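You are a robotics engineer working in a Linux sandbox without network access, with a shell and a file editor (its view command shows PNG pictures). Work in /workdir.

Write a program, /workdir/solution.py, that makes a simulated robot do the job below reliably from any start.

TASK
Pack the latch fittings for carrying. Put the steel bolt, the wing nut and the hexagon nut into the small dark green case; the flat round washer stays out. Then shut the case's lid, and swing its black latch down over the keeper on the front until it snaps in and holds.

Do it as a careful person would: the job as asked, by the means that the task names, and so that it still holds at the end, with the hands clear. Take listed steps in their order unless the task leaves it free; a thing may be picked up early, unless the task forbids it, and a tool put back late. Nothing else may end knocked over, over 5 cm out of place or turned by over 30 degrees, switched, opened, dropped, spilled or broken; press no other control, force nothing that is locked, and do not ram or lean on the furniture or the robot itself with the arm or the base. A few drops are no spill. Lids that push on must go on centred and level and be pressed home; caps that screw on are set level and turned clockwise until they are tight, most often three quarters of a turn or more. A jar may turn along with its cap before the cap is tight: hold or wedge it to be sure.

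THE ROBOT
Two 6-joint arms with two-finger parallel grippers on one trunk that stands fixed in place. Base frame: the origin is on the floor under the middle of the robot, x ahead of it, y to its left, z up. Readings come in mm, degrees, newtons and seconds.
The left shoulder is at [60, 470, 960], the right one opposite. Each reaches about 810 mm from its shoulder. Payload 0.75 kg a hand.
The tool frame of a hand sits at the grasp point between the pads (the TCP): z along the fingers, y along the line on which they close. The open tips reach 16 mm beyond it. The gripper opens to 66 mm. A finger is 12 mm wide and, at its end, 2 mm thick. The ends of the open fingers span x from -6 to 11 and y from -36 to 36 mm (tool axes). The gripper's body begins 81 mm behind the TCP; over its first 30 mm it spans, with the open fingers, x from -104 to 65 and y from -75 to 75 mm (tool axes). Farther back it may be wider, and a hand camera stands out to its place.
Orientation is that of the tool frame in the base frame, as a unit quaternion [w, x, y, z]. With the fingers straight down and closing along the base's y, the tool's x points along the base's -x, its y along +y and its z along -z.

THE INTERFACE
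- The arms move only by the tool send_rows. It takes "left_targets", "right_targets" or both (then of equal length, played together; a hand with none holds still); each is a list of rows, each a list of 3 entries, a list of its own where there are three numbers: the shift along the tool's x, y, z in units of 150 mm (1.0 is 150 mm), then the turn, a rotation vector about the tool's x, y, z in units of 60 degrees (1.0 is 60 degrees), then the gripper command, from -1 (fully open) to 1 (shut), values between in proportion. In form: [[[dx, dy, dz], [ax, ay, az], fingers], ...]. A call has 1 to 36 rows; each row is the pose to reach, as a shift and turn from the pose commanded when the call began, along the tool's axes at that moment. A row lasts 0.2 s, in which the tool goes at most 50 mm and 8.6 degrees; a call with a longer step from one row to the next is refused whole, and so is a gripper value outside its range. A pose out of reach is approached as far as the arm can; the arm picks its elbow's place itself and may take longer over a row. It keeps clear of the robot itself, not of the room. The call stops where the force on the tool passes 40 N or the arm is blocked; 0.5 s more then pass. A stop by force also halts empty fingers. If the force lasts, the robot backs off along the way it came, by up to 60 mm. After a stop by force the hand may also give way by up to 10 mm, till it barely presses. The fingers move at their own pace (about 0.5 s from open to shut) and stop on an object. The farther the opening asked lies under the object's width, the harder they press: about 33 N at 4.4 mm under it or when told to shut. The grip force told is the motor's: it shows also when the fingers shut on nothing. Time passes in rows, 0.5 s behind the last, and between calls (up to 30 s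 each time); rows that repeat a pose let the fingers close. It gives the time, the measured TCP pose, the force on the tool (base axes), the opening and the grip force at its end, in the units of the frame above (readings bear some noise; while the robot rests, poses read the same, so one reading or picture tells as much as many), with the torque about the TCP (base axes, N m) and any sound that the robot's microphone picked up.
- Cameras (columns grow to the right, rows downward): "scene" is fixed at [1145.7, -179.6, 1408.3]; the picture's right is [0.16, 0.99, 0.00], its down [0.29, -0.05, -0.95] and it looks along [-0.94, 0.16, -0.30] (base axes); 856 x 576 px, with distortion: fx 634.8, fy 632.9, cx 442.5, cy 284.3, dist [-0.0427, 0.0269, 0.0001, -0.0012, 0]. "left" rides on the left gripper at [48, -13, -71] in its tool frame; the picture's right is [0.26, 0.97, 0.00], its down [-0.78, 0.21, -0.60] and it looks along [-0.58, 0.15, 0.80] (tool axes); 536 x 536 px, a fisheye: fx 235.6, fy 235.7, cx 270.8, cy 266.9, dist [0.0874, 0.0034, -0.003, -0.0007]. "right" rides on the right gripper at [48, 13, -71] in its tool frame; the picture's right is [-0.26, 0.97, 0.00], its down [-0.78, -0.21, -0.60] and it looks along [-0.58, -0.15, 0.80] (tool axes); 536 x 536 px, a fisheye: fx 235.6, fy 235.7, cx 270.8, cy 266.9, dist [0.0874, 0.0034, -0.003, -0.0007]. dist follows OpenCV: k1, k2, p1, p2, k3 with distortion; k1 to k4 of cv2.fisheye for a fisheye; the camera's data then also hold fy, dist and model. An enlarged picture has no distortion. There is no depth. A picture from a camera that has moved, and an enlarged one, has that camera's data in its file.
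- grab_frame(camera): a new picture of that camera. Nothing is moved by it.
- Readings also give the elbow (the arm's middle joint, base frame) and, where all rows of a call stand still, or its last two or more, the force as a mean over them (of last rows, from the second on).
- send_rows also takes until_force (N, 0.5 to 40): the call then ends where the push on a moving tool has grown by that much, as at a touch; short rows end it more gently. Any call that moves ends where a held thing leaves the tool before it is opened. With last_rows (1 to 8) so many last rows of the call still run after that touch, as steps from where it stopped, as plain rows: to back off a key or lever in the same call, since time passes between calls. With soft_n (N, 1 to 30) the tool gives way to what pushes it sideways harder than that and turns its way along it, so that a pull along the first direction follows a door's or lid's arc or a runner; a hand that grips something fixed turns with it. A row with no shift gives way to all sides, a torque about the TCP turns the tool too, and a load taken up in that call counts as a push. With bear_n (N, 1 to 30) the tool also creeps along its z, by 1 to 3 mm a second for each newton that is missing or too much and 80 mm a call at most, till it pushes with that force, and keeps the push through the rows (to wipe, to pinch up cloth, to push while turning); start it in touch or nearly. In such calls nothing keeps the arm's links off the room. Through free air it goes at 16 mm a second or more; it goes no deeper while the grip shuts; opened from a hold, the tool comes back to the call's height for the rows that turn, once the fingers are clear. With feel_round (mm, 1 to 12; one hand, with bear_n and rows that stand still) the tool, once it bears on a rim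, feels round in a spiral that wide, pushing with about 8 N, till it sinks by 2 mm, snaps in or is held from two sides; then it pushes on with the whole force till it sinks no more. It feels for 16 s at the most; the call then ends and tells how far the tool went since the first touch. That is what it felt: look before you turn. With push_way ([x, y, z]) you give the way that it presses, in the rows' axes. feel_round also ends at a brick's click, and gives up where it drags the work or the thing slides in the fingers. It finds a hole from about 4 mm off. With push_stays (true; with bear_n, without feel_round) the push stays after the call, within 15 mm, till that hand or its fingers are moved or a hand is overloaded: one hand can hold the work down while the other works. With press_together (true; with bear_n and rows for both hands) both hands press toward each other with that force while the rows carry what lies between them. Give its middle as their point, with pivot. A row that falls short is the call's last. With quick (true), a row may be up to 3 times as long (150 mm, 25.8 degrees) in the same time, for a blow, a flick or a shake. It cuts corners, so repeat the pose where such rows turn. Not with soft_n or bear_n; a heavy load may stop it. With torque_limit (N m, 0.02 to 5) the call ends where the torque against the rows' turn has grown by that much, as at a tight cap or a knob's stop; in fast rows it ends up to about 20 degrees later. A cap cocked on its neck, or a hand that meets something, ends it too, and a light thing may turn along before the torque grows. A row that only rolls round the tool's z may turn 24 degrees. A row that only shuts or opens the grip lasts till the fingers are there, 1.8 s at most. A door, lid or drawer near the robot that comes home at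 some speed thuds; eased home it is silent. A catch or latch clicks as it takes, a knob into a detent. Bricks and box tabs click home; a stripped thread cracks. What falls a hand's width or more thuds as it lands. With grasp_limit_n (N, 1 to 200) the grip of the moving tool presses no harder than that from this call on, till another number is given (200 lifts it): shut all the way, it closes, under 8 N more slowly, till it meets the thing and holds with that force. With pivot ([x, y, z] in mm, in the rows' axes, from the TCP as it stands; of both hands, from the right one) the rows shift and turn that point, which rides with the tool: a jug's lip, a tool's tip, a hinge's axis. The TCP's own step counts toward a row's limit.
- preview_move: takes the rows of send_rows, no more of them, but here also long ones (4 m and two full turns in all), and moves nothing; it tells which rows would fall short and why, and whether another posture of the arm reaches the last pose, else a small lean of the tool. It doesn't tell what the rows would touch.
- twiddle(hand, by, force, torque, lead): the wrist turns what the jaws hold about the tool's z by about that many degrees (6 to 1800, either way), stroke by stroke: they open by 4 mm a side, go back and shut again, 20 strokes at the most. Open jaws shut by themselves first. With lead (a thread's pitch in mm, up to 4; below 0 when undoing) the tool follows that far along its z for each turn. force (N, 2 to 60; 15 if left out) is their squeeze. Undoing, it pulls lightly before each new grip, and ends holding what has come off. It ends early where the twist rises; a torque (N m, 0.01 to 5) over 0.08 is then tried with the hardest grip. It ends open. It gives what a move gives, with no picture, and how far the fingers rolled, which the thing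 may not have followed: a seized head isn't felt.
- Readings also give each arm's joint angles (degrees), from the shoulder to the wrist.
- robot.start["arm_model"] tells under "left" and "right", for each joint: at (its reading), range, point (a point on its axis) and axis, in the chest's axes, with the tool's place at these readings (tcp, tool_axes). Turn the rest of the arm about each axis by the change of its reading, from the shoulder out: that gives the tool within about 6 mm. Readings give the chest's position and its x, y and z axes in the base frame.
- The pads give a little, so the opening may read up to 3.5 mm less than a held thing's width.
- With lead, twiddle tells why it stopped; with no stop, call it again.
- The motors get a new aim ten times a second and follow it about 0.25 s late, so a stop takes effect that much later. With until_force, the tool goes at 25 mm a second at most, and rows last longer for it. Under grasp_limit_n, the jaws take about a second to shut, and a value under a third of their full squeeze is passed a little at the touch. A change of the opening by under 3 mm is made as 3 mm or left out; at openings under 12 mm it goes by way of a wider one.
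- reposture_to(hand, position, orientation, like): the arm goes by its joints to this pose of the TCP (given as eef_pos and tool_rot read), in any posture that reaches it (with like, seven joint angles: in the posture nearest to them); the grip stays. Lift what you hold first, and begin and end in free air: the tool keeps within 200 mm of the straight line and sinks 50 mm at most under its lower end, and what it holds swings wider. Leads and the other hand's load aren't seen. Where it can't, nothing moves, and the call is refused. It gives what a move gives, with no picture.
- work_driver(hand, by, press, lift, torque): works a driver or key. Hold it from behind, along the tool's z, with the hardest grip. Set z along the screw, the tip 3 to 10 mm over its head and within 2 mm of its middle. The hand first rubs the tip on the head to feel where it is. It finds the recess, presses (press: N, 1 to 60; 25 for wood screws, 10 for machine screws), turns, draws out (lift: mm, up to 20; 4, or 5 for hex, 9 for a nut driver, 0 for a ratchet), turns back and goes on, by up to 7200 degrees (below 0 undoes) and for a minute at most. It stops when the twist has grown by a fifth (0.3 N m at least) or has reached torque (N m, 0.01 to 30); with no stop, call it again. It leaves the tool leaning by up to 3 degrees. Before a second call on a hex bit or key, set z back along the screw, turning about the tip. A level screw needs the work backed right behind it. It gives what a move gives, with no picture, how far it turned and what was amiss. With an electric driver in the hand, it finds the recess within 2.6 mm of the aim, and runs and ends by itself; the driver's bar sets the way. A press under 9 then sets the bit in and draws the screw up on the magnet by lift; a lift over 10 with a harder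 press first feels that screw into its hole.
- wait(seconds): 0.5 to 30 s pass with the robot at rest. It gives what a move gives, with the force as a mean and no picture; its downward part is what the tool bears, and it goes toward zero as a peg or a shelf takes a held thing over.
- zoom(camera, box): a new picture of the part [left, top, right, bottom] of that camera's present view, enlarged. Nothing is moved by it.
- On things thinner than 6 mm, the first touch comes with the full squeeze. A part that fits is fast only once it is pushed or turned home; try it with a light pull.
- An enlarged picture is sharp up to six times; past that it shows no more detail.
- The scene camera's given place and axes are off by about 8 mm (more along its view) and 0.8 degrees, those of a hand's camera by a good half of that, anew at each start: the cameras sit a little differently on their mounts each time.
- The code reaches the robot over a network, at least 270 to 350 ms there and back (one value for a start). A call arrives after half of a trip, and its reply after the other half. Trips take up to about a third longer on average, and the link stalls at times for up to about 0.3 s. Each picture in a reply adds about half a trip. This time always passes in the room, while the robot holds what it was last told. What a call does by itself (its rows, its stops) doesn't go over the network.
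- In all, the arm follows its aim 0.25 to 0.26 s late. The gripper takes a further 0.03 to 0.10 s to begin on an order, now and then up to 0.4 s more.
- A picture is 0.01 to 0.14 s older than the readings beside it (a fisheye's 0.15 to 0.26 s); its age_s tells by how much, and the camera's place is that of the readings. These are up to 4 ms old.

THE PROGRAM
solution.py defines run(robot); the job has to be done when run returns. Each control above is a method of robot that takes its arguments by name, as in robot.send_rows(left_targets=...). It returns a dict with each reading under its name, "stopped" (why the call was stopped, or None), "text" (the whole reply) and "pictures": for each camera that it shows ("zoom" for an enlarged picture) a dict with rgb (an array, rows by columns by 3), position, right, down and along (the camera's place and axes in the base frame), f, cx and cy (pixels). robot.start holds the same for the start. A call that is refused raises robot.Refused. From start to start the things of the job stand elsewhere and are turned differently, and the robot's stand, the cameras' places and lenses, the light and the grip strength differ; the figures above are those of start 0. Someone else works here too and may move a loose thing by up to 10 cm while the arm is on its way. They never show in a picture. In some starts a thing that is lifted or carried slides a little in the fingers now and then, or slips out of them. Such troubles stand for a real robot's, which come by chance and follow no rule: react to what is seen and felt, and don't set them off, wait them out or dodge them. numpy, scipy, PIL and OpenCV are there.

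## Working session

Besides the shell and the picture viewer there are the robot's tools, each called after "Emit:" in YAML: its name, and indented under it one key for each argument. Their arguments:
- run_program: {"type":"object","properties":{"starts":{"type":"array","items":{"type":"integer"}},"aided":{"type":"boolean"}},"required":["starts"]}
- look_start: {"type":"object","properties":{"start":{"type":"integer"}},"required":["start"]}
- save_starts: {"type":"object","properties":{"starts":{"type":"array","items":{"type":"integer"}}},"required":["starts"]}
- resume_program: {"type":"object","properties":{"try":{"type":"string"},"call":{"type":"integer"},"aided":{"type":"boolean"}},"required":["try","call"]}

Start 0 reads:
clock: 0.0
left_eef_pos: [300.3, 469.7, 1157.5]
left_tool_rot: [-0.004, 0.0, 1.0, 0.0]
left_ft_force: [0.3, 1.0, 0.6]
left_ft_torque: [0.0, -0.02, 0.01]
left_finger_gap: 65.9
left_grip_force: 0.1
left_joint angles: [0.1, -19.2, 0.0, 90.9, 0.0, 108.9, 0.1]
left_elbow: [16.9, 469.9, 1263.2]
right_eef_pos: [299.9, -469.6, 1157.4]
right_tool_rot: [-0.004, 0.001, 1.0, 0.001]
right_ft_force: [0.0, 0.8, 0.5]
right_ft_torque: [0.01, -0.04, 0.03]
right_finger_gap: 65.9
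right_grip_force: 0.0
right_joint angles: [0.0, -19.3, 0.0, 91.0, 0.2, 108.8, 0.1]
right_elbow: [17.2, -469.9, 1263.0]
chest position: [0.1, 0.0, 959.9]
chest axes: [[1.0, 0.0, 0.0], [0.0, 1.0, 0.0], [0.0, 0.0, 1.0]]
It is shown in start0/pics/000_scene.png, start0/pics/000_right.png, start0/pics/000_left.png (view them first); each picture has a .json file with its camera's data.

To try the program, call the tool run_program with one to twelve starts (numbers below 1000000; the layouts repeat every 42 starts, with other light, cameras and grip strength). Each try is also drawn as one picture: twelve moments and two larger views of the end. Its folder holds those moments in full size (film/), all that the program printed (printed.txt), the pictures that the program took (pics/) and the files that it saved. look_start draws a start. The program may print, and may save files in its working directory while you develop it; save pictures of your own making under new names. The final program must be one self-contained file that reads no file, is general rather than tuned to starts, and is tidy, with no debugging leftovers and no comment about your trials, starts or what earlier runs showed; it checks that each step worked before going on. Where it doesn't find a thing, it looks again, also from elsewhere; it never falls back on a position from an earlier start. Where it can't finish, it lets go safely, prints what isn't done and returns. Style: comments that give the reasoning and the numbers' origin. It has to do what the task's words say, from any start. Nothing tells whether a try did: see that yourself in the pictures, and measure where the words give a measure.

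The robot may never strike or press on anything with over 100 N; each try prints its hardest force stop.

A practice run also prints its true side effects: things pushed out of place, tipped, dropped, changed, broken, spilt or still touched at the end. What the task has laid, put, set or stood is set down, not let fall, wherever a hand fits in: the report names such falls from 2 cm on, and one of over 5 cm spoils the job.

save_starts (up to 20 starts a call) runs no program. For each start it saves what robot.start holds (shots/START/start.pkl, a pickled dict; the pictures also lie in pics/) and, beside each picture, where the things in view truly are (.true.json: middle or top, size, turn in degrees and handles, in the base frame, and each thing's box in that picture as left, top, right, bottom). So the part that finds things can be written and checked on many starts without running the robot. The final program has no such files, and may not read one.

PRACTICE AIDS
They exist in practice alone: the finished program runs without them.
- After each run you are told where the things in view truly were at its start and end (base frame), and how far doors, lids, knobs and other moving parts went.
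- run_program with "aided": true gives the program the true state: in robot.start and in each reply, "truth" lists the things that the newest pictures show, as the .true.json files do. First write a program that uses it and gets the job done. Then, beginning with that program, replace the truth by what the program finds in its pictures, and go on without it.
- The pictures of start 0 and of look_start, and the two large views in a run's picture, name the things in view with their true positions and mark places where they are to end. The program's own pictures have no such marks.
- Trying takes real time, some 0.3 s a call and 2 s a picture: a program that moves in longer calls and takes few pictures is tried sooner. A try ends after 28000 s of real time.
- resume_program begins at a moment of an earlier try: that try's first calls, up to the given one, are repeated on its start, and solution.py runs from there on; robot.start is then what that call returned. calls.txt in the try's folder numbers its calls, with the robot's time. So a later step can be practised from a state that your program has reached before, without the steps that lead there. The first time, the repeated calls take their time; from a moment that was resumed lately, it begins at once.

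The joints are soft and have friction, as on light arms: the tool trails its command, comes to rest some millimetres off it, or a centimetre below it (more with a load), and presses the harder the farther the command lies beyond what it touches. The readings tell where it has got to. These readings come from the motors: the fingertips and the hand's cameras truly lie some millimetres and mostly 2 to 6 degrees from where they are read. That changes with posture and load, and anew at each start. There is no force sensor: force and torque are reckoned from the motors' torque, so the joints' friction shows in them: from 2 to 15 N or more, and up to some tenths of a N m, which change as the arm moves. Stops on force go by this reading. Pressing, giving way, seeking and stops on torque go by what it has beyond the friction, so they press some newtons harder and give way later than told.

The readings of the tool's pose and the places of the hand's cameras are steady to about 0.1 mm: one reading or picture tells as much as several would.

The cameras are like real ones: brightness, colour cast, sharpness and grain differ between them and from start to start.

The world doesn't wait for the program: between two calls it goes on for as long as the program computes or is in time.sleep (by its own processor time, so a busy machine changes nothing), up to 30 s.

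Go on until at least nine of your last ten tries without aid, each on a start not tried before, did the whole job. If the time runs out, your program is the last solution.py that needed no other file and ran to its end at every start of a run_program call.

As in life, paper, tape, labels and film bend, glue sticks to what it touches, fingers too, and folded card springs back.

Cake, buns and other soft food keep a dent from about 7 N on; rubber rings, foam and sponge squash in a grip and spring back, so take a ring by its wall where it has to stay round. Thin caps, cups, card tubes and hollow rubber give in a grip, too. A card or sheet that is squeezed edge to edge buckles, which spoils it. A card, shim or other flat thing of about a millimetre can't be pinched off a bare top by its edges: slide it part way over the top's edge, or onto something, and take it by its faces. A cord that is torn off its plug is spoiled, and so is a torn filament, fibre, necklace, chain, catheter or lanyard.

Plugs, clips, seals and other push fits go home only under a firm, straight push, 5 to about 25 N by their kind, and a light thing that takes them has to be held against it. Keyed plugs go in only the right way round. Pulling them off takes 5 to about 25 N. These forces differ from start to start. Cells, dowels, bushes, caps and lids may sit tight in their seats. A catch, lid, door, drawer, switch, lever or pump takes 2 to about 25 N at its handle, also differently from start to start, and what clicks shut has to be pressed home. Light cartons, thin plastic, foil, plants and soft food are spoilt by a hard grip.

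```bash
cd /workdir; ls -laR . | head -50; cat start0/pics/*.json; nproc; free -g; python3 -c "import cv2, scipy, numpy; print(cv2.__version__, scipy.__version__, numpy.__version__)"
```

```text
.:
total 16
drwxr-xr-x  4 agent agent 4096 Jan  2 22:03 .
drwxr-xr-x 22 root  root  4096 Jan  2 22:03 ..
drwxr-xr-x  2 agent agent 4096 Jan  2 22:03 pics
drwxr-xr-x  3 agent agent 4096 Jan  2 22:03 start0

./pics:
total 8
drwxr-xr-x 2 agent agent 4096 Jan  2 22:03 .
drwxr-xr-x 4 agent agent 4096 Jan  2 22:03 ..

./start0:
total 12
drwxr-xr-x 3 agent agent 4096 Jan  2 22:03 .
drwxr-xr-x 4 agent agent 4096 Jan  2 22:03 ..
drwxr-xr-x 2 agent agent 4096 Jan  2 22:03 pics

./start0/pics:
total 1456
drwxr-xr-x 2 agent agent   4096 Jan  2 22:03 .
drwxr-xr-x 3 agent agent   4096 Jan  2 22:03 ..
-rw-r--r-- 1 agent agent    272 Jan  1  1970 000_left.json
-rw-r--r-- 1 agent agent 425043 Jan  1  1970 000_left.png
-rw-r--r-- 1 agent agent    272 Jan  1  1970 000_right.json
-rw-r--r-- 1 agent agent 336077 Jan  1  1970 000_right.png
-rw-r--r-- 1 agent agent    276 Jan  1  1970 000_scene.json
-rw-r--r-- 1 agent agent 701365 Jan  1  1970 000_scene.png
{"position": [253.1, 457.0, 1229.1], "right": [-0.2558, 0.9667, 0.0032], "down": [0.7813, 0.2048, 0.5896], "along": [0.5693, 0.1533, -0.8077], "f": 235.6, "cx": 270.8, "cy": 266.9, "fy": 235.7, "dist": [0.0874, 0.0034, -0.003, -0.0007], "model": "fisheye", "age_s": 0.195}{"position": [251.3, -456.4, 1228.9], "right": [0.2574, 0.9664, 0.0001], "down": [0.78, -0.2079, 0.5903], "along": [0.5705, -0.1518, -0.8072], "f": 235.6, "cx": 270.8, "cy": 266.9, "fy": 235.7, "dist": [0.0874, 0.0034, -0.003, -0.0007], "model": "fisheye", "age_s": 0.192}{"position": [1145.7, -179.6, 1408.3], "right": [0.1637, 0.9865, 0.0], "down": [0.2942, -0.0488, -0.9545], "along":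 [-0.9416, 0.1562, -0.2982], "f": 634.8, "cx": 442.5, "cy": 284.3, "fy": 632.9, "dist": [-0.0427, 0.0269, 0.0001, -0.0012, 0], "model": "radial", "age_s": 0.121}2
               total        used        free      shared  buff/cache   available
Mem:               3           0           3           0           0           3
Swap:              0           0           0
4.12.0 1.16.1 2.3.5
```

View /workdir/start0/pics/000_scene.png

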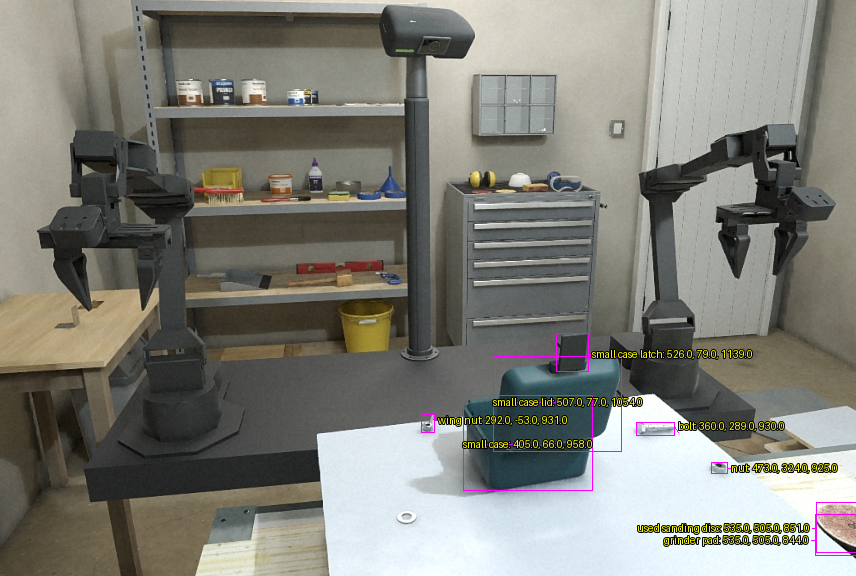

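View /workdir/start0/pics/000_right.png

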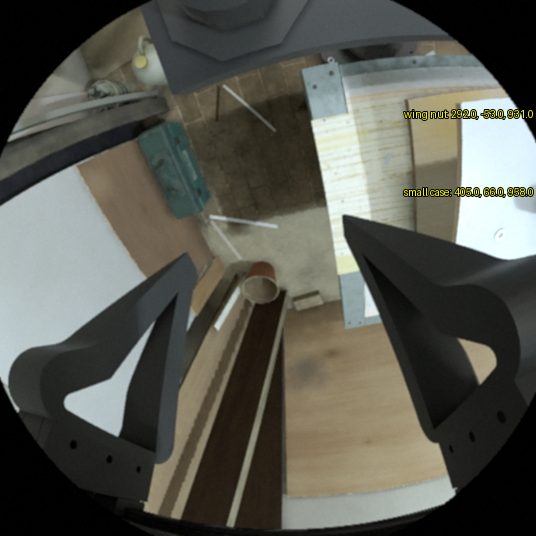

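View /workdir/start0/pics/000_left.png

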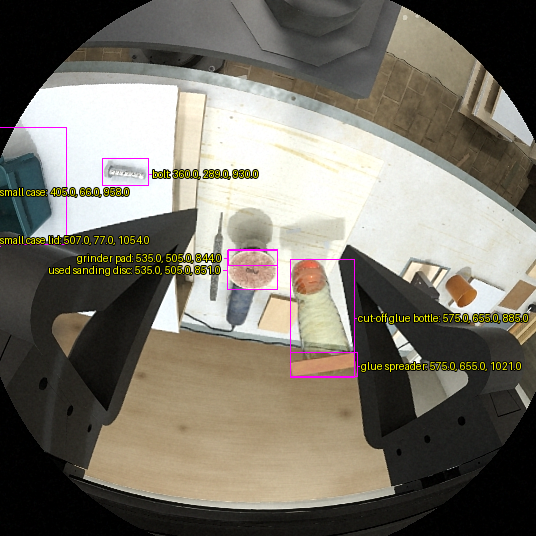

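Emit:
save_starts:
  starts: [0,1,2,3,4,5,6,7,8,9,10,11,12,13,14,15,16,17,18,19]

```text
shots/0: start.pkl, pics/000_scene.true.json, pics/000_right.true.json, pics/000_left.true.json
shots/1: start.pkl, pics/000_scene.true.json, pics/000_right.true.json, pics/000_left.true.json
shots/2: start.pkl, pics/000_scene.true.json, pics/000_right.true.json, pics/000_left.true.json
shots/3: start.pkl, pics/000_scene.true.json, pics/000_right.true.json, pics/000_left.true.json
shots/4: start.pkl, pics/000_scene.true.json, pics/000_right.true.json, pics/000_left.true.json
shots/5: start.pkl, pics/000_scene.true.json, pics/000_right.true.json, pics/000_left.true.json
shots/6: start.pkl, pics/000_scene.true.json, pics/000_right.true.json, pics/000_left.true.json
shots/7: start.pkl, pics/000_scene.true.json, pics/000_right.true.json, pics/000_left.true.json
shots/8: start.pkl, pics/000_scene.true.json, pics/000_right.true.json, pics/000_left.true.json
shots/9: start.pkl, pics/000_scene.true.json, pics/000_right.true.json, pics/000_left.true.json
shots/10: start.pkl, pics/000_scene.true.json, pics/000_right.true.json, pics/000_left.true.json
shots/11: start.pkl, pics/000_scene.true.json, pics/000_right.true.json, pics/000_left.true.json
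shots/12: start.pkl, pics/000_scene.true.json, pics/000_right.true.json, pics/000_left.true.json
shots/13: start.pkl, pics/000_scene.true.json, pics/000_right.true.json, pics/000_left.true.json
shots/14: start.pkl, pics/000_scene.true.json, pics/000_right.true.json, pics/000_left.true.json
shots/15: start.pkl, pics/000_scene.true.json, pics/000_right.true.json, pics/000_left.true.json
shots/16: start.pkl, pics/000_scene.true.json, pics/000_right.true.json, pics/000_left.true.json
shots/17: start.pkl, pics/000_scene.true.json, pics/000_right.true.json, pics/000_left.true.json
shots/18: start.pkl, pics/000_scene.true.json, pics/000_right.true.json, pics/000_left.true.json
shots/19: start.pkl, pics/000_scene.true.json, pics/000_right.true.json, pics/000_left.true.json
```

Emit:
look_start:
  start: 1

```text
clock: 0.0
left_eef_pos: [300.1, 470.2, 1158.1]
left_tool_rot: [-0.004, -0.002, 1.0, 0.0]
left_ft_force: [0.5, 0.3, -0.2]
left_ft_torque: [-0.02, 0.01, -0.05]
left_finger_gap: 66.1
left_grip_force: 0.0
left_joint angles: [0.0, -19.3, 0.0, 90.9, -0.1, 108.9, 0.1]
left_elbow: [16.9, 470.1, 1262.9]
right_eef_pos: [300.3, -469.5, 1157.6]
right_tool_rot: [-0.004, 0.0, 1.0, 0.001]
right_ft_force: [-0.6, 0.9, 0.4]
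right_ft_torque: [-0.04, 0.05, -0.01]
right_finger_gap: 66.1
right_grip_force: 0.1
right_joint angles: [0.1, -19.3, 0.0, 90.9, 0.1, 108.8, 0.1]
right_elbow: [17.1, -469.8, 1262.9]
chest position: [0.0, -0.1, 960.0]
chest axes: [[1.0, 0.0, 0.0], [0.0, 1.0, 0.0], [0.0, 0.0, 1.0]]
pictures: runs/002_start1/pics/000_scene.png, runs/002_start1/pics/000_right.png, runs/002_start1/pics/000_left.png
```

```bash
cd /workdir; ls -R shots/0 runs | head -50; for f in shots/0/pics/*.true.json; do echo $f; cat $f; echo; done; python3 -c "
import pickle
d=pickle.load(open('shots/0/start.pkl','rb'))
for k,v in d.items():
    if k=='pictures':
        for c,p in v.items():
            print(c,{a:(b if a!='rgb' else b.shape) for a,b in p.items()})
    else: print(k,repr(v))
"
```

```text
runs:
002_start1

runs/002_start1:
pics

runs/002_start1/pics:
000_left.json
000_left.png
000_right.json
000_right.png
000_scene.json
000_scene.png

shots/0:
pics
start.pkl

shots/0/pics:
000_left.json
000_left.png
000_left.true.json
000_right.json
000_right.png
000_right.true.json
000_scene.json
000_scene.png
000_scene.true.json
shots/0/pics/000_left.true.json
{"time_s": 0.0, "things": [{"name": "bolt", "centre": [360.0, 289.0, 930.0], "size": [58.0, 20.0, 17.0], "yaw": 89.0, "tilt": 0, "foot_top_z": [921.0, 938.0], "box": [102, 158, 148, 185]}, {"name": "small case", "centre": [405.0, 66.0, 958.0], "size": [150.0, 130.0, 75.0], "yaw": -84.0, "tilt": 0, "foot_top_z": [921.0, 996.0], "box": [-25, 127, 66, 244]}, {"name": "wing nut", "centre": [292.0, -53.0, 931.0], "size": [38.0, 12.0, 19.0], "yaw": 144.0, "tilt": 0, "foot_top_z": [921.0, 940.0]}, {"name": "nut", "centre": [473.0, 324.0, 925.0], "size": [19.0, 16.0, 8.0], "yaw": 71.0, "tilt": 0, "foot_top_z": [921.0, 929.0]}, {"name": "small case lid",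 "centre": [507.0, 77.0, 1054.0], "handles": [[521.0, 29.0, 1112.0]], "moves": "turns", "axis": [-0.1, 0.99, 0.0], "pivot": [474.0, 73.0, 997.0], "now": 105.0, "shut_open": [0.0, 105.0], "box": [-25, 236, -17, 245]}, {"name": "small case latch", "centre": [526.0, 79.0, 1139.0], "handles": [[529.0, 79.0, 1156.0]], "moves": "turns", "axis": [-0.1, 0.99, 0.0], "pivot": [517.0, 78.0, 1120.0], "now": 80.0, "shut_open": [0.0, 80.0]}, {"name": "glue spreader", "centre": [575.0, 655.0, 1021.0], "size": [132.0, 50.0, 1.0], "yaw": -65.0, "tilt": 0, "foot_top_z": [1020.0, 1021.0], "box": [290, 352, 357, 376]}, {"name": "used sanding disc", "centre": [535.0, 505.0, 851.0], "size": [100.0, 100.0, 1.0], "yaw": -90.0, "tilt": 0, "foot_top_z": [851.0, 852.0], "box": [227, 250, 277, 289]}, {"name": "grinder pad", "centre": [535.0, 505.0, 844.0], "moves": "turns", "axis": [0.0, 0.0, 1.0], "pivot": [535.0, 505.0, 842.0], "now": 0.0, "shut_open": [0.0, 360.0], "box": [228, 249, 277, 265]}, {"name": "cut-off glue bottle", "centre": [575.0, 655.0, 885.0], "size": [88.0, 85.0, 270.0], "yaw": -90.0, "tilt": 0, "foot_top_z": [750.0, 1020.0], "box": [290, 259, 354, 377]}]}
shots/0/pics/000_right.true.json
{"time_s": 0.0, "things": [{"name": "bolt", "centre": [360.0, 289.0, 930.0], "size": [58.0, 20.0, 17.0], "yaw": 89.0, "tilt": 0, "foot_top_z": [921.0, 938.0]}, {"name": "small case", "centre": [405.0, 66.0, 958.0], "size": [150.0, 130.0, 75.0], "yaw": -84.0, "tilt": 0, "foot_top_z": [921.0, 996.0], "box": [538, 154, 566, 227]}, {"name": "wing nut", "centre": [292.0, -53.0, 931.0], "size": [38.0, 12.0, 19.0], "yaw": 144.0, "tilt": 0, "foot_top_z": [921.0, 940.0], "box": [539, 109, 546, 125]}, {"name": "nut", "centre": [473.0, 324.0, 925.0], "size": [19.0, 16.0, 8.0], "yaw": 71.0, "tilt": 0, "foot_top_z":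 [921.0, 929.0]}, {"name": "small case lid", "centre": [507.0, 77.0, 1054.0], "handles": [[521.0, 29.0, 1112.0]], "moves": "turns", "axis": [-0.1, 0.99, 0.0], "pivot": [474.0, 73.0, 997.0], "now": 105.0, "shut_open": [0.0, 105.0]}, {"name": "small case latch", "centre": [526.0, 79.0, 1139.0], "handles": [[529.0, 79.0, 1156.0]], "moves": "turns", "axis": [-0.1, 0.99, 0.0], "pivot": [517.0, 78.0, 1120.0], "now": 80.0, "shut_open": [0.0, 80.0]}, {"name": "glue spreader", "centre": [575.0, 655.0, 1021.0], "size": [132.0, 50.0, 1.0], "yaw": -65.0, "tilt": 0, "foot_top_z": [1020.0, 1021.0]}, {"name": "used sanding disc", "centre": [535.0, 505.0, 851.0], "size": [100.0, 100.0, 1.0], "yaw": -90.0, "tilt": 0, "foot_top_z": [851.0, 852.0]}, {"name": "grinder pad", "centre": [535.0, 505.0, 844.0], "moves": "turns", "axis": [0.0, 0.0, 1.0], "pivot": [535.0, 505.0, 842.0], "now": 0.0, "shut_open": [0.0, 360.0]}, {"name": "cut-off glue bottle", "centre": [575.0, 655.0, 885.0], "size": [88.0, 85.0, 270.0], "yaw": -90.0, "tilt": 0, "foot_top_z": [750.0, 1020.0]}]}
shots/0/pics/000_scene.true.json
{"time_s": 0.0, "things": [{"name": "bolt", "centre": [360.0, 289.0, 930.0], "size": [58.0, 20.0, 17.0], "yaw": 89.0, "tilt": 0, "foot_top_z": [921.0, 938.0], "box": [636, 422, 674, 435]}, {"name": "small case", "centre": [405.0, 66.0, 958.0], "size": [150.0, 130.0, 75.0], "yaw": -84.0, "tilt": 0, "foot_top_z": [921.0, 996.0], "box": [463, 395, 592, 490]}, {"name": "wing nut", "centre": [292.0, -53.0, 931.0], "size": [38.0, 12.0, 19.0], "yaw": 144.0, "tilt": 0, "foot_top_z": [921.0, 940.0], "box": [421, 414, 434, 432]}, {"name": "nut", "centre": [473.0, 324.0, 925.0], "size": [19.0, 16.0, 8.0], "yaw": 71.0, "tilt": 0, "foot_top_z": [921.0, 929.0], "box": [711, 462, 727, 473]}, {"name": "small case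 lid", "centre": [507.0, 77.0, 1054.0], "handles": [[521.0, 29.0, 1112.0]], "moves": "turns", "axis": [-0.1, 0.99, 0.0], "pivot": [474.0, 73.0, 997.0], "now": 105.0, "shut_open": [0.0, 105.0], "box": [493, 356, 621, 451]}, {"name": "small case latch", "centre": [526.0, 79.0, 1139.0], "handles": [[529.0, 79.0, 1156.0]], "moves": "turns", "axis": [-0.1, 0.99, 0.0], "pivot": [517.0, 78.0, 1120.0], "now": 80.0, "shut_open": [0.0, 80.0], "box": [556, 333, 588, 371]}, {"name": "glue spreader", "centre": [575.0, 655.0, 1021.0], "size": [132.0, 50.0, 1.0], "yaw": -65.0, "tilt": 0, "foot_top_z": [1020.0, 1021.0]}, {"name": "used sanding disc", "centre": [535.0, 505.0, 851.0], "size": [100.0, 100.0, 1.0], "yaw": -90.0, "tilt": 0, "foot_top_z": [851.0, 852.0], "box": [816, 502, 885, 552]}, {"name": "grinder pad", "centre": [535.0, 505.0, 844.0], "moves": "turns", "axis": [0.0, 0.0, 1.0], "pivot": [535.0, 505.0, 842.0], "now": 0.0, "shut_open": [0.0, 360.0], "box": [815, 514, 884, 555]}, {"name": "cut-off glue bottle", "centre": [575.0, 655.0, 885.0], "size": [88.0, 85.0, 270.0], "yaw": -90.0, "tilt": 0, "foot_top_z": [750.0, 1020.0]}]}
stopped None
text 'clock: 0.0\nleft_eef_pos: [300.3, 469.7, 1157.5]\nleft_tool_rot: [-0.004, 0.0, 1.0, 0.0]\nleft_ft_force: [0.3, 1.0, 0.6]\nleft_ft_torque: [0.0, -0.02, 0.01]\nleft_finger_gap: 65.9\nleft_grip_force: 0.1\nleft_joint angles: [0.1, -19.2, 0.0, 90.9, 0.0, 108.9, 0.1]\nleft_elbow: [16.9, 469.9, 1263.2]\nright_eef_pos: [299.9, -469.6, 1157.4]\nright_tool_rot: [-0.004, 0.001, 1.0, 0.001]\nright_ft_force: [0.0, 0.8, 0.5]\nright_ft_torque: [0.01, -0.04, 0.03]\nright_finger_gap: 65.9\nright_grip_force: 0.0\nright_joint angles: [0.0, -19.3, 0.0, 91.0, 0.2, 108.8, 0.1]\nright_elbow: [17.2, -469.9, 1263.0]\nchest position: [0.1, 0.0, 959.9]\nchest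 axes: [[1.0, 0.0, 0.0], [0.0, 1.0, 0.0], [0.0, 0.0, 1.0]]'
clock 0.0
left_eef_pos [300.3, 469.7, 1157.5]
left_tool_rot [-0.004, 0.0, 1.0, 0.0]
left_ft_force [0.3, 1.0, 0.6]
left_ft_torque [0.0, -0.02, 0.01]
left_finger_gap 65.9
left_grip_force 0.1
left_joint angles [0.1, -19.2, 0.0, 90.9, 0.0, 108.9, 0.1]
left_elbow [16.9, 469.9, 1263.2]
right_eef_pos [299.9, -469.6, 1157.4]
right_tool_rot [-0.004, 0.001, 1.0, 0.001]
right_ft_force [0.0, 0.8, 0.5]
right_ft_torque [0.01, -0.04, 0.03]
right_finger_gap 65.9
right_grip_force 0.0
right_joint angles [0.0, -19.3, 0.0, 91.0, 0.2, 108.8, 0.1]
right_elbow [17.2, -469.9, 1263.0]
chest position [0.1, 0.0, 959.9]
chest axes [[1.0, 0.0, 0.0], [0.0, 1.0, 0.0], [0.0, 0.0, 1.0]]
scene {'position': array([1145.7, -179.6, 1408.3]), 'right': array([0.1637, 0.9865, 0.    ]), 'down': array([ 0.2942, -0.0488, -0.9545]), 'along': array([-0.9416,  0.1562, -0.2982]), 'f': 634.8, 'cx': 442.5, 'cy': 284.3, 'fy': 632.9, 'dist': array([-0.0427,  0.0269,  0.0001, -0.0012,  0.    ]), 'model': 'radial', 'age_s': 0.121, 'rgb': (576, 856, 3)}
right {'position': array([ 251.3, -456.4, 1228.9]), 'right': array([2.574e-01, 9.664e-01, 1.000e-04]), 'down': array([ 0.78  , -0.2079,  0.5903]), 'along': array([ 0.5705, -0.1518, -0.8072]), 'f': 235.6, 'cx': 270.8, 'cy': 266.9, 'fy': 235.7, 'dist': array([ 0.0874,  0.0034, -0.003 , -0.0007]), 'model': 'fisheye', 'age_s': 0.192, 'rgb': (536, 536, 3)}
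left {'position': array([ 253.1,  457. , 1229.1]), 'right': array([-0.2558,  0.9667,  0.0032]), 'down': array([0.7813, 0.2048, 0.5896]), 'along': array([ 0.5693,  0.1533, -0.8077]), 'f': 235.6, 'cx': 270.8, 'cy': 266.9, 'fy': 235.7, 'dist': array([ 0.0874,  0.0034, -0.003 , -0.0007]), 'model': 'fisheye', 'age_s': 0.195, 'rgb': (536, 536, 3)}
arm_model {'left': {'at': [0.14, -19.23, 0.0, 90.89, -0.03, 108.9, 0.1], 'range': [[-175.0, 175.0], [-104.0, 70.0], [0.0, 0.0], [2.0, 178.0], [-175.0, 175.0], [-105.0, 126.0], [-175.0, 175.0]], 'point': [[60.0, 470.0, -48.1], [60.0, 470.0, 0.0], [60.0, 470.0, 0.0], [17.4, 470.1, 302.9], [207.3, 469.6, 365.8], [302.2, 469.4, 397.3], [301.2, 469.5, 292.5]], 'axis': [[0.0, 0.0, -1.0], [0.0025, 1.0, 0.0], [0.0, 0.0, 0.0], [0.0025, 1.0, 0.0], [-0.9492, 0.0024, -0.3146], [0.0023, 1.0, 0.0005], [0.0099, -0.0006, 1.0]], 'slides': [False, False, False, False, False, False, False], 'tcp': [300.3, 469.5, 197.5], 'tool_axes': [[-1.0, -0.0002, 0.0091], [-0.0002, 1.0, 0.0006], [-0.0091, 0.0006, -1.0]]}, 'right': {'at': [0.01, -19.34, 0.0, 90.99, 0.15, 108.83, 0.11], 'range': [[-175.0, 175.0], [-104.0, 70.0], [0.0, 0.0], [2.0, 178.0], [-175.0, 175.0], [-105.0, 126.0], [-175.0, 175.0]], 'point': [[60.0, -470.0, -48.0], [60.0, -470.0, 0.0], [60.0, -470.0, 0.0], [16.8, -470.0, 302.8], [206.7, -470.0, 365.8], [301.6, -470.0, 397.3], [300.7, -469.7, 292.5]], 'axis': [[0.0, 0.0, 1.0], [-0.0002, 1.0, 0.0], [0.0, 0.0, 0.0], [-0.0002, 1.0, 0.0], [0.9491, 0.0001, 0.3149], [-0.001, 1.0, 0.0025], [-0.0084, 0.0025, -1.0]], 'slides': [False, False, False, False, False, False, False], 'tcp': [300.0, -469.5, 197.5], 'tool_axes': [[-1.0, 0.0016, 0.0076], [0.0017, 1.0, 0.0025], [-0.0076, 0.0025, -1.0]]}}
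```

View /workdir/runs/002_start1/pics/000_scene.png

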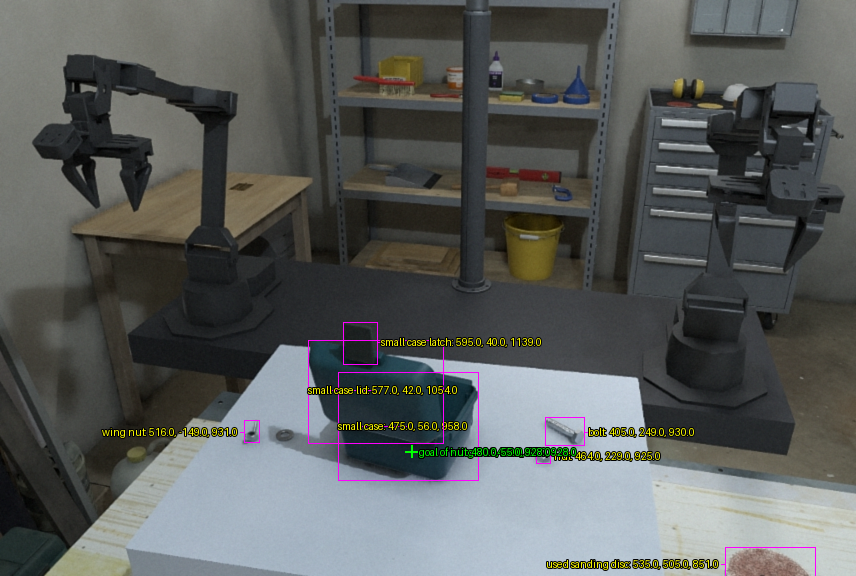

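Emit:
save_starts:
  starts: [20,21,22,23,24,25,26,27,28,29,30,31,32,33,34,35,36,37,38,39]

```text
shots/20: start.pkl, pics/000_scene.true.json, pics/000_right.true.json, pics/000_left.true.json
shots/21: start.pkl, pics/000_scene.true.json, pics/000_right.true.json, pics/000_left.true.json
shots/22: start.pkl, pics/000_scene.true.json, pics/000_right.true.json, pics/000_left.true.json
shots/23: start.pkl, pics/000_scene.true.json, pics/000_right.true.json, pics/000_left.true.json
shots/24: start.pkl, pics/000_scene.true.json, pics/000_right.true.json, pics/000_left.true.json
shots/25: start.pkl, pics/000_scene.true.json, pics/000_right.true.json, pics/000_left.true.json
shots/26: start.pkl, pics/000_scene.true.json, pics/000_right.true.json, pics/000_left.true.json
shots/27: start.pkl, pics/000_scene.true.json, pics/000_right.true.json, pics/000_left.true.json
shots/28: start.pkl, pics/000_scene.true.json, pics/000_right.true.json, pics/000_left.true.json
shots/29: start.pkl, pics/000_scene.true.json, pics/000_right.true.json, pics/000_left.true.json
shots/30: start.pkl, pics/000_scene.true.json, pics/000_right.true.json, pics/000_left.true.json
shots/31: start.pkl, pics/000_scene.true.json, pics/000_right.true.json, pics/000_left.true.json
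shots/32: start.pkl, pics/000_scene.true.json, pics/000_right.true.json, pics/000_left.true.json
shots/33: start.pkl, pics/000_scene.true.json, pics/000_right.true.json, pics/000_left.true.json
shots/34: start.pkl, pics/000_scene.true.json, pics/000_right.true.json, pics/000_left.true.json
shots/35: start.pkl, pics/000_scene.true.json, pics/000_right.true.json, pics/000_left.true.json
shots/36: start.pkl, pics/000_scene.true.json, pics/000_right.true.json, pics/000_left.true.json
shots/37: start.pkl, pics/000_scene.true.json, pics/000_right.true.json, pics/000_left.true.json
shots/38: start.pkl, pics/000_scene.true.json, pics/000_right.true.json, pics/000_left.true.json
shots/39: start.pkl, pics/000_scene.true.json, pics/000_right.true.json, pics/000_left.true.json
```

```bash
cd /workdir; mkdir -p dev; cat > dev/table.py <<'E'
import json,pickle,glob,os,numpy as np
for s in sorted(int(x) for x in os.listdir('shots')):
    d=pickle.load(open(f'shots/{s}/start.pkl','rb'))
    T={t['name']:t for t in json.load(open(f'shots/{s}/pics/000_scene.true.json'))['things']}
    o=f'{s:2d} '
    for n in ['small case','bolt','wing nut','nut']:
        t=T.get(n)
        o+= f"{n[:5]} {[int(v) for v in t['centre']]} {int(t['yaw']):4d} {[int(v) for v in t['size']]}| " if t else f'{n} -| '
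    l=T.get('small case lid');k=T.get('small case latch')
    o+=f" lid {l['now']} lat {k['now']} cam {d['pictures']['scene']['position'].round().tolist()}"
    print(o)
    print('     ',[n for n in T if n not in ['small case','bolt','wing nut','nut','small case lid','small case latch']], d['left_eef_pos'], d['chest position'])
E
python3 dev/table.py
```

```text
 0 small [405, 66, 958]  -84 [150, 130, 75]| bolt [360, 289, 930]   89 [58, 20, 17]| wing  [292, -53, 931]  144 [38, 12, 19]| nut [473, 324, 925]   71 [19, 16, 8]|  lid 105.0 lat 80.0 cam [1146.0, -180.0, 1408.0]
      ['glue spreader', 'used sanding disc', 'grinder pad', 'cut-off glue bottle'] [300.3, 469.7, 1157.5] [0.1, 0.0, 959.9]
 1 small [475, 56, 958]  -98 [150, 130, 75]| bolt [405, 249, 930] -127 [58, 20, 17]| wing  [516, -149, 931] -177 [38, 12, 19]| nut [464, 229, 925]  121 [19, 16, 8]|  lid 105.0 lat 80.0 cam [1182.0, 272.0, 1505.0]
      ['glue spreader', 'used sanding disc', 'grinder pad', 'cut-off glue bottle'] [300.1, 470.2, 1158.1] [0.0, -0.1, 960.0]
 2 small [446, 53, 958]  -89 [150, 130, 75]| bolt [381, 296, 930]   17 [58, 20, 17]| wing  [430, -155, 931]  -53 [38, 12, 19]| nut [617, 192, 925]  163 [19, 16, 8]|  lid 105.0 lat 80.0 cam [1166.0, -405.0, 1390.0]
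      ['glue spreader', 'used sanding disc', 'grinder pad', 'cut-off glue bottle'] [300.2, 470.3, 1157.8] [-0.1, 0.1, 960.2]
 3 small [472, -43, 958]  -91 [150, 130, 75]| bolt [421, 170, 930]   46 [58, 20, 17]| wing  [524, -256, 931]   85 [38, 12, 19]| nut [603, 152, 925]   17 [19, 16, 8]|  lid 105.0 lat 80.0 cam [918.0, 696.0, 1450.0]
      ['glue spreader', 'used sanding disc', 'grinder pad', 'cut-off glue bottle', 'washer', 'laminate chip'] [300.1, 469.5, 1157.0] [0.1, 0.1, 960.1]
 4 small [435, 0, 958]  -90 [150, 130, 75]| bolt [334, 219, 930]  100 [58, 20, 17]| wing  [370, -228, 931]  -48 [38, 12, 19]| nut [557, 179, 925]  141 [19, 16, 8]|  lid 105.0 lat 80.0 cam [984.0, -986.0, 1592.0]
      ['glue spreader', 'used sanding disc', 'grinder pad', 'cut-off glue bottle', 'washer', 'laminate chip'] [299.9, 470.6, 1157.0] [-0.0, 0.0, 960.1]
 5 small [435, 0, 958]  -90 [150, 130, 75]| bolt [312, 253, 930]   85 [58, 20, 17]| wing  [348, -149, 931]   19 [38, 12, 19]| nut [566, 186, 925]   56 [19, 16, 8]|  lid 105.0 lat 80.0 cam [1116.0, -316.0, 1472.0]
      ['glue spreader', 'used sanding disc', 'grinder pad', 'cut-off glue bottle', 'washer', 'laminate chip'] [300.2, 469.8, 1156.7] [0.1, -0.1, 960.1]
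 6 small [421, 49, 958]  -98 [150, 130, 75]| bolt [398, 203, 930]  134 [58, 20, 17]| wing  [378, -183, 931]  -48 [38, 12, 19]| nut [340, 192, 925]   52 [19, 16, 8]|  lid 105.0 lat 80.0 cam [1120.0, 319.0, 1475.0]
      ['glue spreader', 'used sanding disc', 'grinder pad', 'cut-off glue bottle'] [300.3, 469.8, 1157.1] [-0.1, -0.2, 959.9]
 7 small [401, 11, 958]  -95 [150, 130, 75]| bolt [463, 167, 930] -129 [58, 20, 17]| wing  [510, -214, 931]  -72 [38, 12, 19]| nut [412, 243, 925] -128 [19, 16, 8]|  lid 105.0 lat 80.0 cam [1177.0, -850.0, 1502.0]
      ['glue spreader', 'used sanding disc', 'grinder pad'] [300.6, 470.4, 1157.1] [0.1, -0.1, 960.0]
 8 small [488, 61, 958]  -91 [150, 130, 75]| bolt [398, 199, 930]   74 [58, 20, 17]| wing  [325, -173, 931]  168 [38, 12, 19]| nut [394, 144, 925]   71 [19, 16, 8]|  lid 105.0 lat 80.0 cam [998.0, 567.0, 1440.0]
      ['glue spreader', 'used sanding disc', 'grinder pad', 'cut-off glue bottle'] [300.1, 470.5, 1157.2] [-0.0, 0.0, 960.0]
 9 small [342, 99, 958]  -94 [150, 130, 75]| bolt [326, 267, 930]  -37 [58, 20, 17]| wing  [381, -109, 931]  -75 [38, 12, 19]| nut [388, 219, 925] -155 [19, 16, 8]|  lid 105.0 lat 80.0 cam [1064.0, 937.0, 1400.0]
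      ['glue spreader', 'used sanding disc', 'grinder pad'] [300.4, 469.5, 1157.8] [0.1, -0.0, 960.1]
10 small [351, -39, 958]  -95 [150, 130, 75]| bolt [321, 223, 930] -148 [58, 20, 17]| wing  [475, -132, 931]  150 [38, 12, 19]| nut [609, 142, 925]  -26 [19, 16, 8]|  lid 105.0 lat 80.0 cam [1144.0, 844.0, 1630.0]
      ['glue spreader', 'used sanding disc', 'grinder pad', 'cut-off glue bottle', 'washer', 'laminate chip'] [300.2, 469.6, 1157.2] [0.1, 0.0, 960.1]
11 small [450, 68, 958]  -98 [150, 130, 75]| bolt [433, 245, 930] -127 [58, 20, 17]| wing  [531, -142, 931] -133 [38, 12, 19]| nut [423, 327, 925]  -90 [19, 16, 8]|  lid 105.0 lat 80.0 cam [-71.0, 779.0, 1364.0]
      ['glue spreader', 'used sanding disc', 'grinder pad', 'cut-off glue bottle'] [299.9, 470.6, 1157.6] [-0.1, 0.1, 959.9]
12 small [428, -28, 958]  -88 [150, 130, 75]| bolt [363, 176, 930]   63 [58, 20, 17]| wing  [536, -125, 931]  -83 [38, 12, 19]| nut [547, 132, 925] -103 [19, 16, 8]|  lid 105.0 lat 80.0 cam [954.0, 644.0, 1341.0]
      ['glue spreader', 'used sanding disc', 'grinder pad', 'cut-off glue bottle'] [300.1, 469.8, 1157.5] [0.2, -0.2, 960.0]
13 small [475, -212, 958]  -92 [150, 130, 75]| bolt [256, 72, 930]  147 [58, 20, 17]| wing  [242, -279, 931]   27 [38, 12, 19]| nut [352, 60, 925]  -42 [19, 16, 8]|  lid 105.0 lat 80.0 cam [843.0, -691.0, 1406.0]
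      ['glue spreader', 'washer', 'cut-off glue bottle', 'laminate chip', 'used sanding disc', 'grinder pad', 'staple gun lever'] [300.0, 469.8, 1157.7] [0.0, -0.0, 959.9]
14 small [458, 74, 958]  -90 [150, 130, 75]| bolt [419, 256, 930]   81 [58, 20, 17]| wing  [355, -145, 931] -136 [38, 12, 19]| nut [532, 271, 925] -179 [19, 16, 8]|  lid 105.0 lat 80.0 cam [882.0, 657.0, 1492.0]
      ['glue spreader', 'used sanding disc', 'grinder pad'] [300.1, 470.2, 1157.5] [0.0, -0.1, 960.0]
15 small [468, -6, 958]  -81 [150, 130, 75]| bolt [466, 230, 930]  106 [58, 20, 17]| wing  [382, -240, 931] -121 [38, 12, 19]| nut [414, 150, 925]   25 [19, 16, 8]|  lid 105.0 lat 80.0 cam [1217.0, -166.0, 1430.0]
      ['glue spreader', 'used sanding disc', 'grinder pad', 'cut-off glue bottle', 'washer', 'laminate chip'] [300.1, 469.8, 1156.9] [-0.0, 0.1, 960.1]
16 small [359, 15, 958]  -84 [150, 130, 75]| bolt [337, 265, 930]  176 [58, 20, 17]| wing  [479, -172, 931]   30 [38, 12, 19]| nut [547, 170, 925]  -71 [19, 16, 8]|  lid 105.0 lat 80.0 cam [807.0, 744.0, 1316.0]
      ['glue spreader', 'used sanding disc', 'grinder pad', 'cut-off glue bottle'] [300.3, 470.2, 1157.6] [-0.0, -0.1, 960.0]
17 small [406, 60, 958]  -88 [150, 130, 75]| bolt [365, 275, 930]   -3 [58, 20, 17]| wing  [465, -86, 931]   16 [38, 12, 19]| nut [495, 201, 925]  -74 [19, 16, 8]|  lid 105.0 lat 80.0 cam [-391.0, 502.0, 1418.0]
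      ['glue spreader', 'used sanding disc', 'grinder pad', 'cut-off glue bottle'] [300.2, 470.2, 1157.4] [0.2, 0.1, 960.0]
18 small [451, 28, 958]  -91 [150, 130, 75]| bolt [463, 277, 930]  -71 [58, 20, 17]| wing  [408, -185, 931]  -64 [38, 12, 19]| nut [522, 283, 925]   97 [19, 16, 8]|  lid 105.0 lat 80.0 cam [1157.0, -312.0, 1485.0]
      ['glue spreader', 'used sanding disc', 'grinder pad', 'cut-off glue bottle'] [300.1, 469.8, 1157.7] [-0.2, -0.1, 959.9]
19 small [445, -76, 958]  -89 [150, 130, 75]| bolt [315, 202, 930]  108 [58, 20, 17]| wing  [300, -170, 931]   -7 [38, 12, 19]| nut [617, 157, 925]  174 [19, 16, 8]|  lid 105.0 lat 80.0 cam [1418.0, -482.0, 1591.0]
      ['glue spreader', 'used sanding disc', 'grinder pad', 'cut-off glue bottle', 'washer', 'laminate chip'] [300.2, 470.1, 1157.7] [0.0, 0.0, 960.0]
20 small [451, -17, 958]  -88 [150, 130, 75]| bolt [391, 220, 930]   55 [58, 20, 17]| wing  [315, -251, 931]  131 [38, 12, 19]| nut [545, 120, 925] -146 [19, 16, 8]|  lid 105.0 lat 80.0 cam [980.0, 545.0, 1469.0]
      ['glue spreader', 'used sanding disc', 'grinder pad', 'cut-off glue bottle', 'washer', 'laminate chip'] [300.2, 470.3, 1157.5] [-0.1, -0.1, 959.9]
21 small [527, -88, 958]  -95 [150, 130, 75]| bolt [466, 53, 930]  -27 [58, 20, 17]| wing  [349, -224, 931]  122 [38, 12, 19]| nut [582, 155, 925]  106 [19, 16, 8]|  lid 105.0 lat 80.0 cam [448.0, 840.0, 1509.0]
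      ['glue spreader', 'cut-off glue bottle', 'used sanding disc', 'laminate chip', 'grinder pad'] [300.2, 470.3, 1157.7] [0.2, 0.0, 959.9]
22 small [456, -83, 958]  -94 [150, 130, 75]| bolt [541, 174, 930]   42 [58, 20, 17]| wing  [639, -202, 931]  122 [38, 12, 19]| nut [675, 222, 925] -177 [19, 16, 8]|  lid 105.0 lat 80.0 cam [1411.0, 704.0, 1529.0]
      ['glue spreader'] [300.4, 470.4, 1157.2] [-0.0, 0.1, 960.1]
23 small [410, 49, 958]  -92 [150, 130, 75]| bolt [306, 244, 930]   66 [58, 20, 17]| wing  [501, -112, 931] -122 [38, 12, 19]| nut [501, 167, 925]   30 [19, 16, 8]|  lid 105.0 lat 80.0 cam [895.0, -625.0, 1436.0]
      ['glue spreader', 'used sanding disc', 'grinder pad', 'cut-off glue bottle', 'washer', 'laminate chip'] [300.1, 470.1, 1157.5] [-0.0, 0.1, 960.1]
24 small [480, 56, 958]  -98 [150, 130, 75]| bolt [516, 244, 930] -101 [58, 20, 17]| wing  [419, -138, 931] -149 [38, 12, 19]| nut [575, 203, 925] -160 [19, 16, 8]|  lid 105.0 lat 80.0 cam [1462.0, 429.0, 1662.0]
      ['glue spreader', 'used sanding disc', 'grinder pad', 'cut-off glue bottle'] [300.2, 469.8, 1157.4] [0.2, -0.1, 959.8]
25 small [379, -4, 958]  -82 [150, 130, 75]| bolt [292, 135, 930]   -6 [58, 20, 17]| wing  [351, -123, 931]  -36 [38, 12, 19]| nut [366, 163, 925]  111 [19, 16, 8]|  lid 105.0 lat 80.0 cam [221.0, -137.0, 2056.0]
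      ['glue spreader', 'used sanding disc', 'grinder pad', 'cut-off glue bottle', 'washer', 'laminate chip'] [299.9, 470.6, 1158.0] [0.0, -0.1, 959.9]
26 small [515, 81, 958]  -86 [150, 130, 75]| bolt [396, 312, 930]   -3 [58, 20, 17]| wing  [491, -59, 931]    3 [38, 12, 19]| nut [340, 224, 925]  166 [19, 16, 8]|  lid 105.0 lat 80.0 cam [444.0, -904.0, 1309.0]
      ['glue spreader', 'used sanding disc', 'grinder pad', 'cut-off glue bottle'] [299.8, 470.0, 1158.3] [0.0, 0.0, 960.0]
27 small [435, 50, 958]  -90 [150, 130, 75]| bolt [423, 301, 930] -179 [58, 20, 17]| wing  [431, -71, 931] -143 [38, 12, 19]| nut [537, 186, 925] -176 [19, 16, 8]|  lid 105.0 lat 80.0 cam [1139.0, -395.0, 1380.0]
      ['glue spreader', 'used sanding disc', 'grinder pad', 'cut-off glue bottle'] [300.2, 469.8, 1157.4] [0.1, -0.1, 959.9]
28 small [435, 50, 958]  -90 [150, 130, 75]| bolt [297, 103, 930]   25 [58, 20, 17]| wing  [542, -131, 931] -159 [38, 12, 19]| nut [436, 234, 925]  -50 [19, 16, 8]|  lid 105.0 lat 80.0 cam [1064.0, 899.0, 1600.0]
      ['glue spreader', 'used sanding disc', 'grinder pad', 'cut-off glue bottle'] [299.9, 469.9, 1157.4] [-0.1, 0.1, 959.9]
29 small [435, 50, 958]  -90 [150, 130, 75]| bolt [304, 185, 930] -115 [58, 20, 17]| wing  [431, -79, 931]  -47 [38, 12, 19]| nut [416, 267, 925]  -82 [19, 16, 8]|  lid 105.0 lat 80.0 cam [243.0, -39.0, 2063.0]
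      ['glue spreader', 'used sanding disc', 'grinder pad', 'cut-off glue bottle'] [300.3, 470.3, 1157.1] [0.1, -0.2, 959.6]
30 small [435, 50, 958]  -90 [150, 130, 75]| bolt [494, 170, 930]    2 [58, 20, 17]| wing  [324, -83, 931] -127 [38, 12, 19]| nut [576, 329, 925]  158 [19, 16, 8]|  lid 105.0 lat 80.0 cam [1515.0, -205.0, 1544.0]
      ['glue spreader', 'used sanding disc', 'grinder pad', 'cut-off glue bottle'] [300.3, 469.8, 1157.5] [-0.0, -0.1, 959.9]
31 small [375, 24, 958]  -95 [150, 130, 75]| bolt [303, 200, 930] -147 [58, 20, 17]| wing  [360, -177, 931]  -85 [38, 12, 19]| nut [488, 116, 925]  175 [19, 16, 8]|  lid 105.0 lat 80.0 cam [-56.0, 825.0, 1348.0]
      ['glue spreader', 'used sanding disc', 'grinder pad', 'cut-off glue bottle', 'laminate chip'] [300.0, 469.2, 1157.5] [-0.3, 0.0, 959.9]
32 small [429, 144, 958]  -90 [150, 130, 75]| bolt [466, 311, 930]  174 [58, 20, 17]| wing  [350, -129, 931] -157 [38, 12, 19]| nut [545, 152, 925] -140 [19, 16, 8]|  lid 105.0 lat 80.0 cam [1429.0, -438.0, 1591.0]
      ['glue spreader', 'used sanding disc', 'grinder pad'] [300.2, 470.5, 1158.2] [0.2, 0.0, 960.0]
33 small [486, 29, 958]  -88 [150, 130, 75]| bolt [407, 265, 930] -115 [58, 20, 17]| wing  [358, 23, 931]   12 [38, 12, 19]| nut [580, 217, 925] -179 [19, 16, 8]|  lid 105.0 lat 80.0 cam [926.0, -694.0, 1339.0]
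      ['glue spreader', 'used sanding disc', 'grinder pad', 'cut-off glue bottle'] [300.3, 470.4, 1157.8] [-0.1, 0.1, 960.0]
34 small [454, 0, 958]  -98 [150, 130, 75]| bolt [528, 230, 930]  102 [58, 20, 17]| wing  [452, -195, 931]   31 [38, 12, 19]| nut [544, 111, 925]  122 [19, 16, 8]|  lid 105.0 lat 80.0 cam [499.0, 825.0, 1527.0]
      ['glue spreader', 'used sanding disc', 'grinder pad'] [300.4, 469.8, 1157.4] [0.0, 0.1, 959.9]
35 small [435, 50, 958]  -90 [150, 130, 75]| bolt [388, 264, 930]  -88 [58, 20, 17]| wing  [529, -116, 931]  -77 [38, 12, 19]| nut [630, 212, 925]  -16 [19, 16, 8]|  lid 105.0 lat 80.0 cam [1230.0, 842.0, 1586.0]
      ['glue spreader', 'used sanding disc', 'grinder pad', 'cut-off glue bottle'] [300.3, 470.3, 1157.6] [0.0, -0.1, 960.1]
36 small [487, 48, 958]  -94 [150, 130, 75]| bolt [336, 309, 930]  178 [58, 20, 17]| wing  [310, -69, 931]  -93 [38, 12, 19]| nut [400, 323, 925] -141 [19, 16, 8]|  lid 105.0 lat 80.0 cam [1467.0, -432.0, 1512.0]
      ['glue spreader', 'used sanding disc', 'grinder pad', 'cut-off glue bottle'] [300.4, 469.9, 1157.9] [-0.0, 0.2, 960.0]
37 small [432, -35, 958]  -84 [150, 130, 75]| bolt [433, 181, 930]   -6 [58, 20, 17]| wing  [406, -279, 931]  125 [38, 12, 19]| nut [600, 122, 925]  176 [19, 16, 8]|  lid 105.0 lat 80.0 cam [1119.0, -501.0, 1322.0]
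      ['glue spreader', 'used sanding disc', 'grinder pad', 'cut-off glue bottle', 'washer', 'laminate chip'] [299.9, 470.3, 1157.8] [0.0, -0.1, 959.9]
38 small [492, 83, 958]  -99 [150, 130, 75]| bolt [326, 214, 930]  -55 [58, 20, 17]| wing  [324, -182, 931]    8 [38, 12, 19]| nut [443, 307, 925]  125 [19, 16, 8]|  lid 105.0 lat 80.0 cam [-396.0, 498.0, 1348.0]
      ['glue spreader', 'used sanding disc', 'grinder pad', 'cut-off glue bottle'] [300.3, 469.6, 1157.7] [-0.2, -0.0, 960.0]
39 small [397, -68, 958]  -81 [150, 130, 75]| bolt [324, 105, 930] -115 [58, 20, 17]| wing  [329, -265, 931] -155 [38, 12, 19]| nut [559, 222, 925]  167 [19, 16, 8]|  lid 105.0 lat 80.0 cam [-345.0, -567.0, 1407.0]
      ['glue spreader', 'used sanding disc', 'grinder pad', 'cut-off glue bottle', 'washer', 'laminate chip'] [300.2, 470.6, 1157.2] [-0.0, -0.1, 960.1]
```

Emit:
save_starts:
  starts: [40,41,42,43,44,45]

```text
shots/40: start.pkl, pics/000_scene.true.json, pics/000_right.true.json, pics/000_left.true.json
shots/41: start.pkl, pics/000_scene.true.json, pics/000_right.true.json, pics/000_left.true.json
shots/42: start.pkl, pics/000_scene.true.json, pics/000_right.true.json, pics/000_left.true.json
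shots/43: start.pkl, pics/000_scene.true.json, pics/000_right.true.json, pics/000_left.true.json
shots/44: start.pkl, pics/000_scene.true.json, pics/000_right.true.json, pics/000_left.true.json
shots/45: start.pkl, pics/000_scene.true.json, pics/000_right.true.json, pics/000_left.true.json
```

```bash
cd /workdir; cat > dev/mont.py <<'E'
import sys,cv2,numpy as np
def mont(files,out,cols=3,scale=1.0,labels=None):
    ims=[]
    for i,f in enumerate(files):
        im=cv2.imread(f) if isinstance(f,str) else f
        im=cv2.resize(im,None,fx=scale,fy=scale,interpolation=cv2.INTER_AREA if scale<1 else cv2.INTER_CUBIC)
        if labels: cv2.putText(im,str(labels[i]),(5,20),0,0.6,(0,0,255),2)
        ims.append(im)
    h=max(i.shape[0] for i in ims);w=max(i.shape[1] for i in ims)
    rows=(len(ims)+cols-1)//cols
    M=np.zeros((rows*h,cols*w,3),np.uint8)
    for i,im in enumerate(ims):
        M[i//cols*h:i//cols*h+im.shape[0],i%cols*w:i%cols*w+im.shape[1]]=im
    cv2.imwrite(out,M)
E
cd dev; python3 -c "
from mont import *
for k in range(2):
    S=list(range(k*20,k*20+20))
    mont([f'../shots/{s}/pics/000_scene.png' for s in S],f'm{k}.png',4,0.56,S)
"
```

```text
(no output)
```

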